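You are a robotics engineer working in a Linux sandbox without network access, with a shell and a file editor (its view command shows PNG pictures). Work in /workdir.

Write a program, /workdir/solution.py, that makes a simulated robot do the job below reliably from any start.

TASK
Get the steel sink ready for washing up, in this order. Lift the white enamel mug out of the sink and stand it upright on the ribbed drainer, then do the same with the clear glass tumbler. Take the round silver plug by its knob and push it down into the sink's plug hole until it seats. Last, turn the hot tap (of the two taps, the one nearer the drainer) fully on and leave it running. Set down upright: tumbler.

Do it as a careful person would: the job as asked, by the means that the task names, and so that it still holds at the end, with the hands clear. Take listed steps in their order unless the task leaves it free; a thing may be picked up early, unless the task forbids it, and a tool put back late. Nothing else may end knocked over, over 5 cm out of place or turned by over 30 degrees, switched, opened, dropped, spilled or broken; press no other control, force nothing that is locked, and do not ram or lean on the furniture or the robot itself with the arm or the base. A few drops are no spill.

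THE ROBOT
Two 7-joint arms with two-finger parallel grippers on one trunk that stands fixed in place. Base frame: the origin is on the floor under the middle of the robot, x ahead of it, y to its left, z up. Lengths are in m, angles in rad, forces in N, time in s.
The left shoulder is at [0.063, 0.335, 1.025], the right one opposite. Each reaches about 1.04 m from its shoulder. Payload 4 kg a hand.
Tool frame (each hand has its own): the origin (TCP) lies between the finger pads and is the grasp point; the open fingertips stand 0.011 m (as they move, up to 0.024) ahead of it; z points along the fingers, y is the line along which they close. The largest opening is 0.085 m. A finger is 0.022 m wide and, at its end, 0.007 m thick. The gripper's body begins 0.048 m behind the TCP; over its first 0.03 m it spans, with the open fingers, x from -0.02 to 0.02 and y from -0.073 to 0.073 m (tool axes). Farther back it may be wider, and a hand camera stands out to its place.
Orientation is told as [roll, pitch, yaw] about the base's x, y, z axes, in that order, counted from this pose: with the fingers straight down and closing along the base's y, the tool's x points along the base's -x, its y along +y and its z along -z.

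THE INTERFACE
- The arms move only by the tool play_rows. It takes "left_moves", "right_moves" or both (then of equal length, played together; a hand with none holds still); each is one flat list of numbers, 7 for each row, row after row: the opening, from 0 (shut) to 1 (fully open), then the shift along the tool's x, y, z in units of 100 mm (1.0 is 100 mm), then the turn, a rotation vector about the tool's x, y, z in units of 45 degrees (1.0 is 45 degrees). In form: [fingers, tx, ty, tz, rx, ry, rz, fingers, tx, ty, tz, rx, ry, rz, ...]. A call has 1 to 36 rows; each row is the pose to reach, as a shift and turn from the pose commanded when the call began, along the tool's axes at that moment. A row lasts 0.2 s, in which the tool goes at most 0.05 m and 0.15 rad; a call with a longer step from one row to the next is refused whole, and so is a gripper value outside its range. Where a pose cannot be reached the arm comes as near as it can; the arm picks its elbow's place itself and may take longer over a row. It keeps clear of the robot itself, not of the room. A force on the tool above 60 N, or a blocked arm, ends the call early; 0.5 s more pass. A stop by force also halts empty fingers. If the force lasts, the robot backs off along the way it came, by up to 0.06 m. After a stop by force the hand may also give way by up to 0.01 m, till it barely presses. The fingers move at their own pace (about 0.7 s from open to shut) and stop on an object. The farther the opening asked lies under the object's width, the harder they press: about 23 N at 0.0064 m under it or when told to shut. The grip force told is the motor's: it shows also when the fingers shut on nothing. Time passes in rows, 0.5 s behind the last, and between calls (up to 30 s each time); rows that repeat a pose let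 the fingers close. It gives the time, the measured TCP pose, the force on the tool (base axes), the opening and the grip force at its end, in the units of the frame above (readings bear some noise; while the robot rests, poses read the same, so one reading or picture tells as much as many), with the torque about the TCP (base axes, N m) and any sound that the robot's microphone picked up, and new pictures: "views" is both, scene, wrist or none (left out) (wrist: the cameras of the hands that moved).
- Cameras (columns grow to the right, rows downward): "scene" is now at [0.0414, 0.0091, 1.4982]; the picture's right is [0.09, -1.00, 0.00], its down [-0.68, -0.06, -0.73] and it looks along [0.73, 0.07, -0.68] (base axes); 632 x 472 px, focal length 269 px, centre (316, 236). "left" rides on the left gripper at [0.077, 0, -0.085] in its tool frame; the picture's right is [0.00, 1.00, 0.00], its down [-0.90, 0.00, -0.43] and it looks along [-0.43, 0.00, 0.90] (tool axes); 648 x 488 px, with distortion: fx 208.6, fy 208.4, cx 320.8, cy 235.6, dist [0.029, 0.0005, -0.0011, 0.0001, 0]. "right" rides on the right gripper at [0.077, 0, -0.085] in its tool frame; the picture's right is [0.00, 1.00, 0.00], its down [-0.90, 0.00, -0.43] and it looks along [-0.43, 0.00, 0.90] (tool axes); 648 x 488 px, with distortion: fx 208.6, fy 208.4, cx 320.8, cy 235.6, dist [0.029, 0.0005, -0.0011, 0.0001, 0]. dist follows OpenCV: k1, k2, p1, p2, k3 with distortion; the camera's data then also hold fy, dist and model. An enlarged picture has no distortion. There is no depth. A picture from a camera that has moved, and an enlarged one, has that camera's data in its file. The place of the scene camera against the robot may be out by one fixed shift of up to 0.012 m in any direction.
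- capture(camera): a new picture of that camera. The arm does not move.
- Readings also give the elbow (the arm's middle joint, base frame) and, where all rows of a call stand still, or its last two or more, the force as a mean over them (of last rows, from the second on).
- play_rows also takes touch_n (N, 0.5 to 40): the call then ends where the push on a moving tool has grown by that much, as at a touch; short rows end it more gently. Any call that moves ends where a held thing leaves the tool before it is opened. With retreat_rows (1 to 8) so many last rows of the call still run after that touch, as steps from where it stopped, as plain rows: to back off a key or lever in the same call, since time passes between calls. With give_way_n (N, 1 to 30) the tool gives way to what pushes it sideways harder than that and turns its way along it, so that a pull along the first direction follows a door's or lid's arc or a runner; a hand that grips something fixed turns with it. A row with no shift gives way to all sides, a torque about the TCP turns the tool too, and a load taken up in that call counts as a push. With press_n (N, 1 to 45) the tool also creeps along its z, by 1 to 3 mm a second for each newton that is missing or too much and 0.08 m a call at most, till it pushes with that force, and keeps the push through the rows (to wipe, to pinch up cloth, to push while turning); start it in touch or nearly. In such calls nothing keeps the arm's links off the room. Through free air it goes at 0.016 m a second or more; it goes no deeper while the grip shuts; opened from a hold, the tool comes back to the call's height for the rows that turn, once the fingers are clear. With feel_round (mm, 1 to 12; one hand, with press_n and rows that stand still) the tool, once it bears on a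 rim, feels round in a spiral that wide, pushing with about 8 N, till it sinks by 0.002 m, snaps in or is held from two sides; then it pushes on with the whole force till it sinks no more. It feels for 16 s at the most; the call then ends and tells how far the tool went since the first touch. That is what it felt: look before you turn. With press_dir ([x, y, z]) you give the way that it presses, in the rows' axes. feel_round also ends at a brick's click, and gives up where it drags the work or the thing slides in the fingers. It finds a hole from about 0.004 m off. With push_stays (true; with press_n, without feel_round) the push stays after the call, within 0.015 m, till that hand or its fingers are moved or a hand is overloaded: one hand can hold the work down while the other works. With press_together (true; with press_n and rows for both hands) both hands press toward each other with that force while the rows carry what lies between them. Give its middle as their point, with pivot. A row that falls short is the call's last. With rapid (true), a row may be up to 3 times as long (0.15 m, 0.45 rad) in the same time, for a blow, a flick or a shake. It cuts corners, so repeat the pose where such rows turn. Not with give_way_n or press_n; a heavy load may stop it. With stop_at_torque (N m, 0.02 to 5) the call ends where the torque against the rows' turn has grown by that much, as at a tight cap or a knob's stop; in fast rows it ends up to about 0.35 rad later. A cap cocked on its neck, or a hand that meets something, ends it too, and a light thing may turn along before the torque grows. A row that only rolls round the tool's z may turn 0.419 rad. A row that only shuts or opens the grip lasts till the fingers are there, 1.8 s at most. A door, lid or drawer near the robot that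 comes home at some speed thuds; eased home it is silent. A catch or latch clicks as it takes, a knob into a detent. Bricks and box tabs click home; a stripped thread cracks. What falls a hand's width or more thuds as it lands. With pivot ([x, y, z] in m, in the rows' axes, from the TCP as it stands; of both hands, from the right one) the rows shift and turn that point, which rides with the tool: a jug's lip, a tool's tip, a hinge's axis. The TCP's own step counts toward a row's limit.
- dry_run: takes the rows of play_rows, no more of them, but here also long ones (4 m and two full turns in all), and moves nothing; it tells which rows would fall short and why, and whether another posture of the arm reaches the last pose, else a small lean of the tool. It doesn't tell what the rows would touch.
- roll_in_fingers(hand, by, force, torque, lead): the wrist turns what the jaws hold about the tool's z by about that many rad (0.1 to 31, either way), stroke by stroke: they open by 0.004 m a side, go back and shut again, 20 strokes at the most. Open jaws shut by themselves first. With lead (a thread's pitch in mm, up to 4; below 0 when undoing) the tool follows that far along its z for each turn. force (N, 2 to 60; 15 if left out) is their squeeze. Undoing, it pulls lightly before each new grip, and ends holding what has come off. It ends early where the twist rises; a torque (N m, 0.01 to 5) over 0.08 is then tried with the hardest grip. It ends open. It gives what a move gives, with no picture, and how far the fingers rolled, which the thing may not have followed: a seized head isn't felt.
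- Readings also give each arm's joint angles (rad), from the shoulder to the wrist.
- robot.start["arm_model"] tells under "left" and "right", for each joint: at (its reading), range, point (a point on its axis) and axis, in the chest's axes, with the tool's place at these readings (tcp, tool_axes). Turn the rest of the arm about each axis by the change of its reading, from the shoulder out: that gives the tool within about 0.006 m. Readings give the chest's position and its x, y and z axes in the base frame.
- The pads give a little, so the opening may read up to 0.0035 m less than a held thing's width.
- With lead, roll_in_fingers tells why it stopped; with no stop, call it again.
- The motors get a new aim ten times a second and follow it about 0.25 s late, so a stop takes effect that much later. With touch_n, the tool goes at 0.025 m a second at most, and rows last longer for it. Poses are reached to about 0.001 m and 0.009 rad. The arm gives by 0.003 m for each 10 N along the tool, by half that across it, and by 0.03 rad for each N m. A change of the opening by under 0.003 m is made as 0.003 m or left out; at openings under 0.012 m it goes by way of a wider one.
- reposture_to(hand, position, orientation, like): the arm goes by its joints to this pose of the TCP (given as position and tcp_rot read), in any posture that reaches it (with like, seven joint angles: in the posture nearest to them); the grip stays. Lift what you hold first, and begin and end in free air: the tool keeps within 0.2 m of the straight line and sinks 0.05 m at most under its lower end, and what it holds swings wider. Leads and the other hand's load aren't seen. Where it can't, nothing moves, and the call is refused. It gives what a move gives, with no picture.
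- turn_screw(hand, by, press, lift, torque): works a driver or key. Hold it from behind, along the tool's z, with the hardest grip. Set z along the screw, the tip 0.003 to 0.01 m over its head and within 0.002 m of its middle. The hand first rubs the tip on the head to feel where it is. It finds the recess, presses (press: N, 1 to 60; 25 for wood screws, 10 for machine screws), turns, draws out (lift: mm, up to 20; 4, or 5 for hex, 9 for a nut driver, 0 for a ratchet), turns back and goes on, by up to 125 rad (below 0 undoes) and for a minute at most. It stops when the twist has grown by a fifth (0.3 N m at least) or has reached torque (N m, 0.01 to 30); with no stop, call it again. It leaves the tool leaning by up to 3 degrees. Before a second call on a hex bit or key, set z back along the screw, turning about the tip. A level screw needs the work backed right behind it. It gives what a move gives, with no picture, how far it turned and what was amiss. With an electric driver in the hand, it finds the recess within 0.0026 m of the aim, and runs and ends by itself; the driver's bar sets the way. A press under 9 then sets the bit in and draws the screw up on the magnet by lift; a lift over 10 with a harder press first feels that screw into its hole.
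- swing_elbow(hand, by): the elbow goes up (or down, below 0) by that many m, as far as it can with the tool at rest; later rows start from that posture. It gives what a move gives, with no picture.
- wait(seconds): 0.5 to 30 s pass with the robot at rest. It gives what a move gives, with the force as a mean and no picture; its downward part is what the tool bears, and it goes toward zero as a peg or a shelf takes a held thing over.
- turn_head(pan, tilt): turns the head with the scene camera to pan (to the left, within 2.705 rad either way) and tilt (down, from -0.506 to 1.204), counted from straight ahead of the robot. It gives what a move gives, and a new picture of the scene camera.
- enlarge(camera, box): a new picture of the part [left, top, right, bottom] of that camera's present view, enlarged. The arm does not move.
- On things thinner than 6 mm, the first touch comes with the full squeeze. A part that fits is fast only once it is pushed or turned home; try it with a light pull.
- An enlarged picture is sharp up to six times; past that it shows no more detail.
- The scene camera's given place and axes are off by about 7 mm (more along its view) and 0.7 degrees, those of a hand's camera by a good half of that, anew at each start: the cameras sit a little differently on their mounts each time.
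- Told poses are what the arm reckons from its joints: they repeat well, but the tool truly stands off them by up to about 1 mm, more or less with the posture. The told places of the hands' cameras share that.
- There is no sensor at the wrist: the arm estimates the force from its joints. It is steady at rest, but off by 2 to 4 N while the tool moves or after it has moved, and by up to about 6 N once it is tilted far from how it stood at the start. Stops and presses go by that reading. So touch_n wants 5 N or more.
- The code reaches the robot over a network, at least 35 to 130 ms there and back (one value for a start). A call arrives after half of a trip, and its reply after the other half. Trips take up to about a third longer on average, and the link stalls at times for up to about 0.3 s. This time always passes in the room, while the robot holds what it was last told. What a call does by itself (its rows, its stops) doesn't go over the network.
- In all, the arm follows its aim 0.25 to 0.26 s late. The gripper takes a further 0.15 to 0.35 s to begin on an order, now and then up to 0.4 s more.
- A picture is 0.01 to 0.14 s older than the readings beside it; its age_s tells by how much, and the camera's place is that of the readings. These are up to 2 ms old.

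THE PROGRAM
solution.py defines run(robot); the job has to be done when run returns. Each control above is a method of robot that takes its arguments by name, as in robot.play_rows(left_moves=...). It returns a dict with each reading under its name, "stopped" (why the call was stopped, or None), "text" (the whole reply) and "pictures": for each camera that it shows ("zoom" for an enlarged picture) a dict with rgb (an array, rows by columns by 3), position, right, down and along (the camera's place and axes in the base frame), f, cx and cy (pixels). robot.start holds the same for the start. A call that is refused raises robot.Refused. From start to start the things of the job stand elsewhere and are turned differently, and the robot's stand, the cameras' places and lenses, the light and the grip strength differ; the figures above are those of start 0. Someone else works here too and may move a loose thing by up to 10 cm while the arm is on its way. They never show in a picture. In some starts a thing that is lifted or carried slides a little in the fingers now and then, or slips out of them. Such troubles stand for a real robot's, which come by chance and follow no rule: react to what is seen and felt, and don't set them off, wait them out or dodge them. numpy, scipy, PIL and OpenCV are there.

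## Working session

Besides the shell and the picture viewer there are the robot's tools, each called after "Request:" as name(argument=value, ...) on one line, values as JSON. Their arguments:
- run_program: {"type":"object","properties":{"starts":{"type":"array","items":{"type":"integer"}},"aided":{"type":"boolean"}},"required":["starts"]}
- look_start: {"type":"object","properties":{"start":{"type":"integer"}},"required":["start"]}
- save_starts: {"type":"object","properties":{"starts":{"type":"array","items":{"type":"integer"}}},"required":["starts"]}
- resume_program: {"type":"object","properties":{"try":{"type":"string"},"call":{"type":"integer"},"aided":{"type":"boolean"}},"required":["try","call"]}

Start 0 reads:
clock: 0.0
left_position: [0.3382, 0.165, 1.2406]
left_tcp_rot: [0.0, 0.0, 0.0]
left_ft_force: [0.0, 0.0, 0.0]
left_torque: [0.0, 0.0, 0.0]
left_grip_width: 0.0853
left_finger_force: 0.1
left_joint angles: [0.504, 0.066, -0.031, 1.162, 0.002, 1.913, 2.608]
left_elbow: [0.087, 0.3212, 1.4451]
right_position: [0.3347, -0.1723, 1.2147]
right_tcp_rot: [0.002, 0.001, -0.003]
right_ft_force: [0.0, 0.0, 0.0]
right_torque: [0.0, 0.0, 0.0]
right_grip_width: 0.0853
right_finger_force: 0.1
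right_joint angles: [0.517, 0.03, 0.002, 1.288, -0.002, 1.824, 2.621]
right_elbow: [0.0739, -0.3279, 1.445]
chest position: [-0.0001, -0.0001, 1.0248]
chest axes: [[1.0, -0.0004, 0.0], [0.0004, 1.0, 0.0], [0.0, 0.0, 1.0]]
head pan, tilt: [0.094, 0.749]
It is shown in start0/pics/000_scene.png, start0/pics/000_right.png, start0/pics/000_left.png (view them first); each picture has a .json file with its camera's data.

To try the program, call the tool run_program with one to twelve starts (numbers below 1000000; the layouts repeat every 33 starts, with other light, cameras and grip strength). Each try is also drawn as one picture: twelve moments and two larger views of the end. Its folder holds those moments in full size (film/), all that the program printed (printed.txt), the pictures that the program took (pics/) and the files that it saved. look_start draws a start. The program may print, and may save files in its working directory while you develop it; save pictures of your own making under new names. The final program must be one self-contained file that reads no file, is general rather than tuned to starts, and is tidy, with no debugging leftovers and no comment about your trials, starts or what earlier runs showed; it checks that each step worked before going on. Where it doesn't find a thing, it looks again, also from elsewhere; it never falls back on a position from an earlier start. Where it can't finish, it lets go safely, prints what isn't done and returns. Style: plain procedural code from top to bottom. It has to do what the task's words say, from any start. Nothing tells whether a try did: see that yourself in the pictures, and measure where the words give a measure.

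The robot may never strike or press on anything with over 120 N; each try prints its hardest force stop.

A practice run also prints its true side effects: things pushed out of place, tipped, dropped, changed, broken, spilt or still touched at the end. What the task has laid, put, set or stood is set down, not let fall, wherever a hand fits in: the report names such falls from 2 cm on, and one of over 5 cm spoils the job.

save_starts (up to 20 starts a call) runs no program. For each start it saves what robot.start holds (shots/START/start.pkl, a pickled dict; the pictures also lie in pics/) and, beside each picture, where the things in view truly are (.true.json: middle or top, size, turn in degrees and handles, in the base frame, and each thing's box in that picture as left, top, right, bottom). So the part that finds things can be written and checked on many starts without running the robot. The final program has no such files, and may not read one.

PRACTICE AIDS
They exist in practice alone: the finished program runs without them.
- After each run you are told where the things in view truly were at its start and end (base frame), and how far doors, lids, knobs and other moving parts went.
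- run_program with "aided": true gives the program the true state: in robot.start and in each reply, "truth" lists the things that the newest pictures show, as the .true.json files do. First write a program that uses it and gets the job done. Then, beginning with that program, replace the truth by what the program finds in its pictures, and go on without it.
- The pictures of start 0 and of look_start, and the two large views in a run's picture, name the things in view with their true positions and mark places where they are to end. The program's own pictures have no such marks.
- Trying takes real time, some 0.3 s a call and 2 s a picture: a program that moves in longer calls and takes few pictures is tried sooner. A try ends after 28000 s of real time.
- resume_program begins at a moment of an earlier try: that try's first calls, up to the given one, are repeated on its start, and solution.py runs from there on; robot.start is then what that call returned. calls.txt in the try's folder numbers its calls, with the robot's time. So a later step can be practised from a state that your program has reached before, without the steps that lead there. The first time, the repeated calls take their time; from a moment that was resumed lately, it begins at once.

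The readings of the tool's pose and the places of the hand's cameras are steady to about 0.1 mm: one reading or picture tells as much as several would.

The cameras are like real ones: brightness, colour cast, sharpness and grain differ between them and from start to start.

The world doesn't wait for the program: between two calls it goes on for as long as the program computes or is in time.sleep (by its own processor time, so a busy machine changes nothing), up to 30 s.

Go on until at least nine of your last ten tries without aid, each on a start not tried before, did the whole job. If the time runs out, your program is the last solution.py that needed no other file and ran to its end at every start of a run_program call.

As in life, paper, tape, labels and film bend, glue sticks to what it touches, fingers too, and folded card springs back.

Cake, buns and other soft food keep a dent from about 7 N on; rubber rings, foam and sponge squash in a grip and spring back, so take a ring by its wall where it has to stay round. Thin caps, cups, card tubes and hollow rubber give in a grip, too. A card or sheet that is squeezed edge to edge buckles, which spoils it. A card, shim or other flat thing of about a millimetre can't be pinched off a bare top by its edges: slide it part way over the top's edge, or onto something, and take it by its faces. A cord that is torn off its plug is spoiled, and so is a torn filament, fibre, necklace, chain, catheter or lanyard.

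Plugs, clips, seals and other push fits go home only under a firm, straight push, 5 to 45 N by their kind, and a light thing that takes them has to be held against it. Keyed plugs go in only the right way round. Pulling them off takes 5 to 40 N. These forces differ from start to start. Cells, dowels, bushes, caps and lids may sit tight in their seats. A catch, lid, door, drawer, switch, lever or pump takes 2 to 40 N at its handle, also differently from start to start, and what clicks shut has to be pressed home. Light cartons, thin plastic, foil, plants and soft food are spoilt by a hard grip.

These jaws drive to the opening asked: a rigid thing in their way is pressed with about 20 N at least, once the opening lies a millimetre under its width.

View /workdir/start0/pics/000_scene.png

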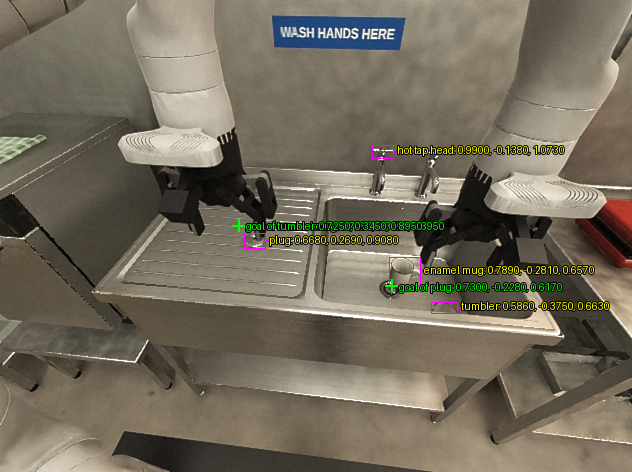

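View /workdir/start0/pics/000_right.png

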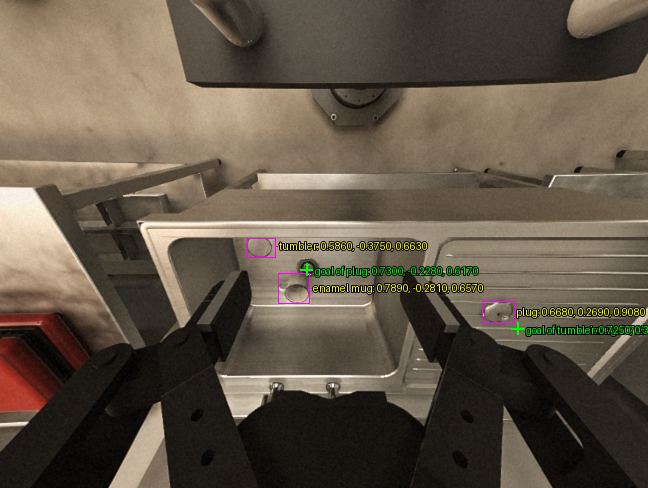

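View /workdir/start0/pics/000_left.png

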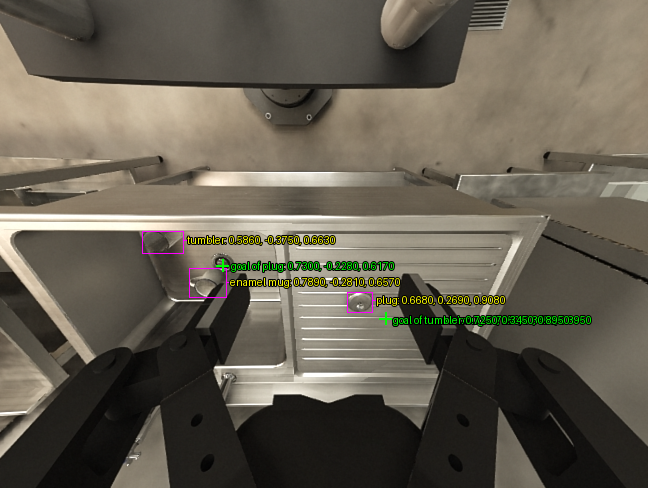

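```bash
cd /workdir; ls -laR . | head -50; cat start0/pics/*.json; nproc; free -g; python3 -c "import cv2,scipy,numpy,sys;print(cv2.__version__,scipy.__version__,numpy.__version__,sys.version)"; pip list 2>/dev/null
```

```text
.:
total 16
drwxr-xr-x  4 agent agent 4096 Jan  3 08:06 .
drwxr-xr-x 22 root  root  4096 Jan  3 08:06 ..
drwxr-xr-x  2 agent agent 4096 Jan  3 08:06 pics
drwxr-xr-x  3 agent agent 4096 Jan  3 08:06 start0

./pics:
total 8
drwxr-xr-x 2 agent agent 4096 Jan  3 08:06 .
drwxr-xr-x 4 agent agent 4096 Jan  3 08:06 ..

./start0:
total 12
drwxr-xr-x 3 agent agent 4096 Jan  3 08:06 .
drwxr-xr-x 4 agent agent 4096 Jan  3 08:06 ..
drwxr-xr-x 2 agent agent 4096 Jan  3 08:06 pics

./start0/pics:
total 1288
drwxr-xr-x 2 agent agent   4096 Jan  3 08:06 .
drwxr-xr-x 3 agent agent   4096 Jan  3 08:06 ..
-rw-r--r-- 1 agent agent    272 Jan  1  1970 000_left.json
-rw-r--r-- 1 agent agent 376455 Jan  1  1970 000_left.png
-rw-r--r-- 1 agent agent    274 Jan  1  1970 000_right.json
-rw-r--r-- 1 agent agent 466706 Jan  1  1970 000_right.png
-rw-r--r-- 1 agent agent    198 Jan  1  1970 000_scene.json
-rw-r--r-- 1 agent agent 451231 Jan  1  1970 000_scene.png
{"position": [0.2613, 0.1651, 1.3256], "right": [0.0019, 1.0, 0.0007], "down": [0.9022, -0.002, 0.4314], "along": [0.4314, -0.0001, -0.9022], "f": 208.6, "cx": 320.8, "cy": 235.6, "fy": 208.4, "dist": [0.029, 0.0005, -0.0011, 0.0001, 0], "model": "radial", "age_s": 0.091}{"position": [0.2575, -0.1726, 1.2998], "right": [0.0052, 1.0, 0.0014], "down": [0.9025, -0.0053, 0.4307], "along": [0.4307, -0.0009, -0.9025], "f": 208.6, "cx": 320.8, "cy": 235.6, "fy": 208.4, "dist": [0.029, 0.0005, -0.0011, 0.0001, 0], "model": "radial", "age_s": 0.091}{"position": [0.0414, 0.0091, 1.4982], "right": [0.0933, -0.9956, 0.0], "down":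 [-0.6772, -0.0634, -0.7331], "along": [0.7299, 0.0684, -0.6801], "f": 268.6, "cx": 316.0, "cy": 236.0, "age_s": 0.096}2
               total        used        free      shared  buff/cache   available
Mem:               3           0           3           0           0           3
Swap:              0           0           0
4.12.0 1.16.1 2.3.5 3.13.15 (main, Aug  5 2026, 12:25:43) [GCC 15.3.0]
```

Request:
save_starts(starts=[0,1,2,3,4,5,6,7,8,9,10,11,12,13,14,15,16,17,18,19])

```text
shots/0: start.pkl, pics/000_scene.true.json, pics/000_right.true.json, pics/000_left.true.json
shots/1: start.pkl, pics/000_scene.true.json, pics/000_right.true.json, pics/000_left.true.json
shots/2: start.pkl, pics/000_scene.true.json, pics/000_right.true.json, pics/000_left.true.json
shots/3: start.pkl, pics/000_scene.true.json, pics/000_right.true.json, pics/000_left.true.json
shots/4: start.pkl, pics/000_scene.true.json, pics/000_right.true.json, pics/000_left.true.json
shots/5: start.pkl, pics/000_scene.true.json, pics/000_right.true.json, pics/000_left.true.json
shots/6: start.pkl, pics/000_scene.true.json, pics/000_right.true.json, pics/000_left.true.json
shots/7: start.pkl, pics/000_scene.true.json, pics/000_right.true.json, pics/000_left.true.json
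shots/8: start.pkl, pics/000_scene.true.json, pics/000_right.true.json, pics/000_left.true.json
shots/9: start.pkl, pics/000_scene.true.json, pics/000_right.true.json, pics/000_left.true.json
shots/10: start.pkl, pics/000_scene.true.json, pics/000_right.true.json, pics/000_left.true.json
shots/11: start.pkl, pics/000_scene.true.json, pics/000_right.true.json, pics/000_left.true.json
shots/12: start.pkl, pics/000_scene.true.json, pics/000_right.true.json, pics/000_left.true.json
shots/13: start.pkl, pics/000_scene.true.json, pics/000_right.true.json, pics/000_left.true.json
shots/14: start.pkl, pics/000_scene.true.json, pics/000_right.true.json, pics/000_left.true.json
shots/15: start.pkl, pics/000_scene.true.json, pics/000_right.true.json, pics/000_left.true.json
shots/16: start.pkl, pics/000_scene.true.json, pics/000_right.true.json, pics/000_left.true.json
shots/17: start.pkl, pics/000_scene.true.json, pics/000_right.true.json, pics/000_left.true.json
shots/18: start.pkl, pics/000_scene.true.json, pics/000_right.true.json, pics/000_left.true.json
shots/19: start.pkl, pics/000_scene.true.json, pics/000_right.true.json, pics/000_left.true.json
```

```bash
cd /workdir; ls shots/0/pics; cat shots/0/pics/000_scene.true.json; echo; python3 -c "
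import pickle
s=pickle.load(open('shots/0/start.pkl','rb'))
for k,v in s.items():
    if k=='pictures': print({c:{kk:(vv if kk!='rgb' else vv.shape) for kk,vv in p.items()} for c,p in v.items()})
    else: print(repr(k),v)
"
```

```text
000_left.json
000_left.png
000_left.true.json
000_right.json
000_right.png
000_right.true.json
000_scene.json
000_scene.png
000_scene.true.json
{"time_s": 0.0, "things": [{"name": "enamel mug", "centre": [0.789, -0.281, 0.657], "size": [0.118, 0.086, 0.08], "yaw": -101.0, "tilt": 0, "foot_top_z": [0.617, 0.697], "handles": [[0.779, -0.337, 0.668]], "box": [389, 257, 420, 286]}, {"name": "catering sink drainer", "top": [0.725, 0.345, 0.895], "size": [0.509, 0.51], "yaw": -90.0}, {"name": "tumbler", "centre": [0.586, -0.375, 0.663], "size": [0.08, 0.078, 0.092], "yaw": -20.0, "tilt": 0, "foot_top_z": [0.617, 0.709], "box": [431, 302, 457, 313]}, {"name": "plug", "centre": [0.668, 0.269, 0.908], "size": [0.068, 0.068, 0.027], "yaw": -82.0, "tilt": 0, "foot_top_z": [0.895, 0.922], "handles": [[0.668, 0.269, 0.917]], "box": [244, 233, 265, 248]}, {"name": "catering sink plug hole", "top": [0.73, -0.228, 0.617], "size": [0.024, 0.024], "yaw": -90.0}, {"name": "hot tap head", "centre": [0.99, -0.138, 1.073], "handles": [[0.99, -0.138, 1.076]], "moves": "turns", "axis": [0.0, 0.0, 1.0], "pivot": [0.99, -0.138, 1.054], "now": 0.0, "shut_open": [0.0, 85.0], "box": [372, 145, 393, 158]}]}
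'stopped' None
'text' clock: 0.0
left_position: [0.3382, 0.165, 1.2406]
left_tcp_rot: [0.0, 0.0, 0.0]
left_ft_force: [0.0, 0.0, 0.0]
left_torque: [0.0, 0.0, 0.0]
left_grip_width: 0.0853
left_finger_force: 0.1
left_joint angles: [0.504, 0.066, -0.031, 1.162, 0.002, 1.913, 2.608]
left_elbow: [0.087, 0.3212, 1.4451]
right_position: [0.3347, -0.1723, 1.2147]
right_tcp_rot: [0.002, 0.001, -0.003]
right_ft_force: [0.0, 0.0, 0.0]
right_torque: [0.0, 0.0, 0.0]
right_grip_width: 0.0853
right_finger_force: 0.1
right_joint angles: [0.517, 0.03, 0.002, 1.288, -0.002, 1.824, 2.621]
right_elbow: [0.0739, -0.3279, 1.445]
chest position: [-0.0001, -0.0001, 1.0248]
chest axes: [[1.0, -0.0004, 0.0], [0.0004, 1.0, 0.0], [0.0, 0.0, 1.0]]
head pan, tilt: [0.094, 0.749]
'clock' 0.0
'left_position' [0.3382, 0.165, 1.2406]
'left_tcp_rot' [0.0, 0.0, 0.0]
'left_ft_force' [0.0, 0.0, 0.0]
'left_torque' [0.0, 0.0, 0.0]
'left_grip_width' 0.0853
'left_finger_force' 0.1
'left_joint angles' [0.504, 0.066, -0.031, 1.162, 0.002, 1.913, 2.608]
'left_elbow' [0.087, 0.3212, 1.4451]
'right_position' [0.3347, -0.1723, 1.2147]
'right_tcp_rot' [0.002, 0.001, -0.003]
'right_ft_force' [0.0, 0.0, 0.0]
'right_torque' [0.0, 0.0, 0.0]
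'right_grip_width' 0.0853
'right_finger_force' 0.1
'right_joint angles' [0.517, 0.03, 0.002, 1.288, -0.002, 1.824, 2.621]
'right_elbow' [0.0739, -0.3279, 1.445]
'chest position' [-0.0001, -0.0001, 1.0248]
'chest axes' [[1.0, -0.0004, 0.0], [0.0004, 1.0, 0.0], [0.0, 0.0, 1.0]]
'head pan, tilt' [0.094, 0.749]
{'scene': {'position': array([0.0414, 0.0091, 1.4982]), 'right': array([ 0.0933, -0.9956,  0.    ]), 'down': array([-0.6772, -0.0634, -0.7331]), 'along': array([ 0.7299,  0.0684, -0.6801]), 'f': 268.6, 'cx': 316.0, 'cy': 236.0, 'age_s': 0.096, 'rgb': (472, 632, 3)}, 'right': {'position': array([ 0.2575, -0.1726,  1.2998]), 'right': array([0.0052, 1.    , 0.0014]), 'down': array([ 0.9025, -0.0053,  0.4307]), 'along': array([ 4.307e-01, -9.000e-04, -9.025e-01]), 'f': 208.6, 'cx': 320.8, 'cy': 235.6, 'fy': 208.4, 'dist': array([ 0.029 ,  0.0005, -0.0011,  0.0001,  0.    ]), 'model': 'radial', 'age_s': 0.091, 'rgb': (488, 648, 3)}, 'left': {'position': array([0.2613, 0.1651, 1.3256]), 'right': array([1.9e-03, 1.0e+00, 7.0e-04]), 'down': array([ 0.9022, -0.002 ,  0.4314]), 'along': array([ 4.314e-01, -1.000e-04, -9.022e-01]), 'f': 208.6, 'cx': 320.8, 'cy': 235.6, 'fy': 208.4, 'dist': array([ 0.029 ,  0.0005, -0.0011,  0.0001,  0.    ]), 'model': 'radial', 'age_s': 0.091, 'rgb': (488, 648, 3)}}
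'arm_model' {'left': {'at': [0.50405, 0.06597, -0.03072, 1.16291, 0.00244, 1.91358, 2.60805], 'range': [[-3.05433, 3.05433], [-2.19911, 2.19911], [-3.05433, 3.05433], [0.03491, 2.53073], [-3.05433, 3.05433], [-2.04204, 2.04204], [-3.05433, 3.05433]], 'point': [[0.06, 0.33, -0.1284], [0.0626, 0.3347, 0.0], [0.0778, 0.3336, 0.2099], [0.0867, 0.3214, 0.4199], [0.2525, 0.216, 0.4898], [0.3383, 0.1651, 0.5253], [0.3381, 0.165, 0.3579]], 'axis': [[0.0, 0.0, -1.0], [0.483, 0.8756, 0.0], [0.0577, -0.0318, 0.9978], [0.5095, 0.8604, -0.002], [0.8109, -0.4794, 0.3354], [0.5088, 0.8609, 0.0002], [-0.0006, 0.0006, -1.0]], 'slides': [False, False, False, False, False, False, False], 'tcp': [0.338, 0.1651, 0.2158], 'tool_axes': [[-1.0, 0.0003, 0.0006], [0.0003, 1.0, 0.0006], [-0.0006, 0.0006, -1.0]]}, 'right': {'at': [0.51679, 0.03002, 0.00105, 1.28753, -0.00175, 1.82457, 2.62148], 'range': [[-3.05433, 3.05433], [-2.19911, 2.19911], [-3.05433, 3.05433], [0.03491, 2.53073], [-3.05433, 3.05433], [-2.04204, 2.04204], [-3.05433, 3.05433]], 'point': [[0.06, -0.33, -0.1284], [0.0627, -0.3347, 0.0], [0.0713, -0.3371, 0.2103], [0.0736, -0.3284, 0.4206], [0.246, -0.2233, 0.4728], [0.3351, -0.1726, 0.4993], [0.3348, -0.1723, 0.3319]], 'axis': [[0.0, 0.0, 1.0], [-0.4942, 0.8694, 0.0], [-0.0261, -0.0148, -0.9996], [-0.4933, 0.8699, 0.0], [-0.8421, -0.4776, -0.2506], [-0.4937, 0.8697, 0.0017], [0.0013, -0.0012, 1.0]], 'slides': [False, False, False, False, False, False, False], 'tcp': [0.3346, -0.1721, 0.1898], 'tool_axes': [[-1.0, 0.0038, 0.0013], [0.0038, 1.0, 0.0012], [-0.0013, 0.0012, -1.0]]}}
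```

```bash
cd /workdir; mkdir -p dev view; python3 -c "
from PIL import Image
for part in range(2):
  W=Image.new('RGB',(632*3,472*3))
  for k in range(9):
    i=part*9+k+1
    W.paste(Image.open(f'shots/{i}/pics/000_scene.png').resize((632,472)),(632*(k%3),472*(k//3)))
  W.save(f'view/sc{part}.png')
"
```

```text
(no output)
```

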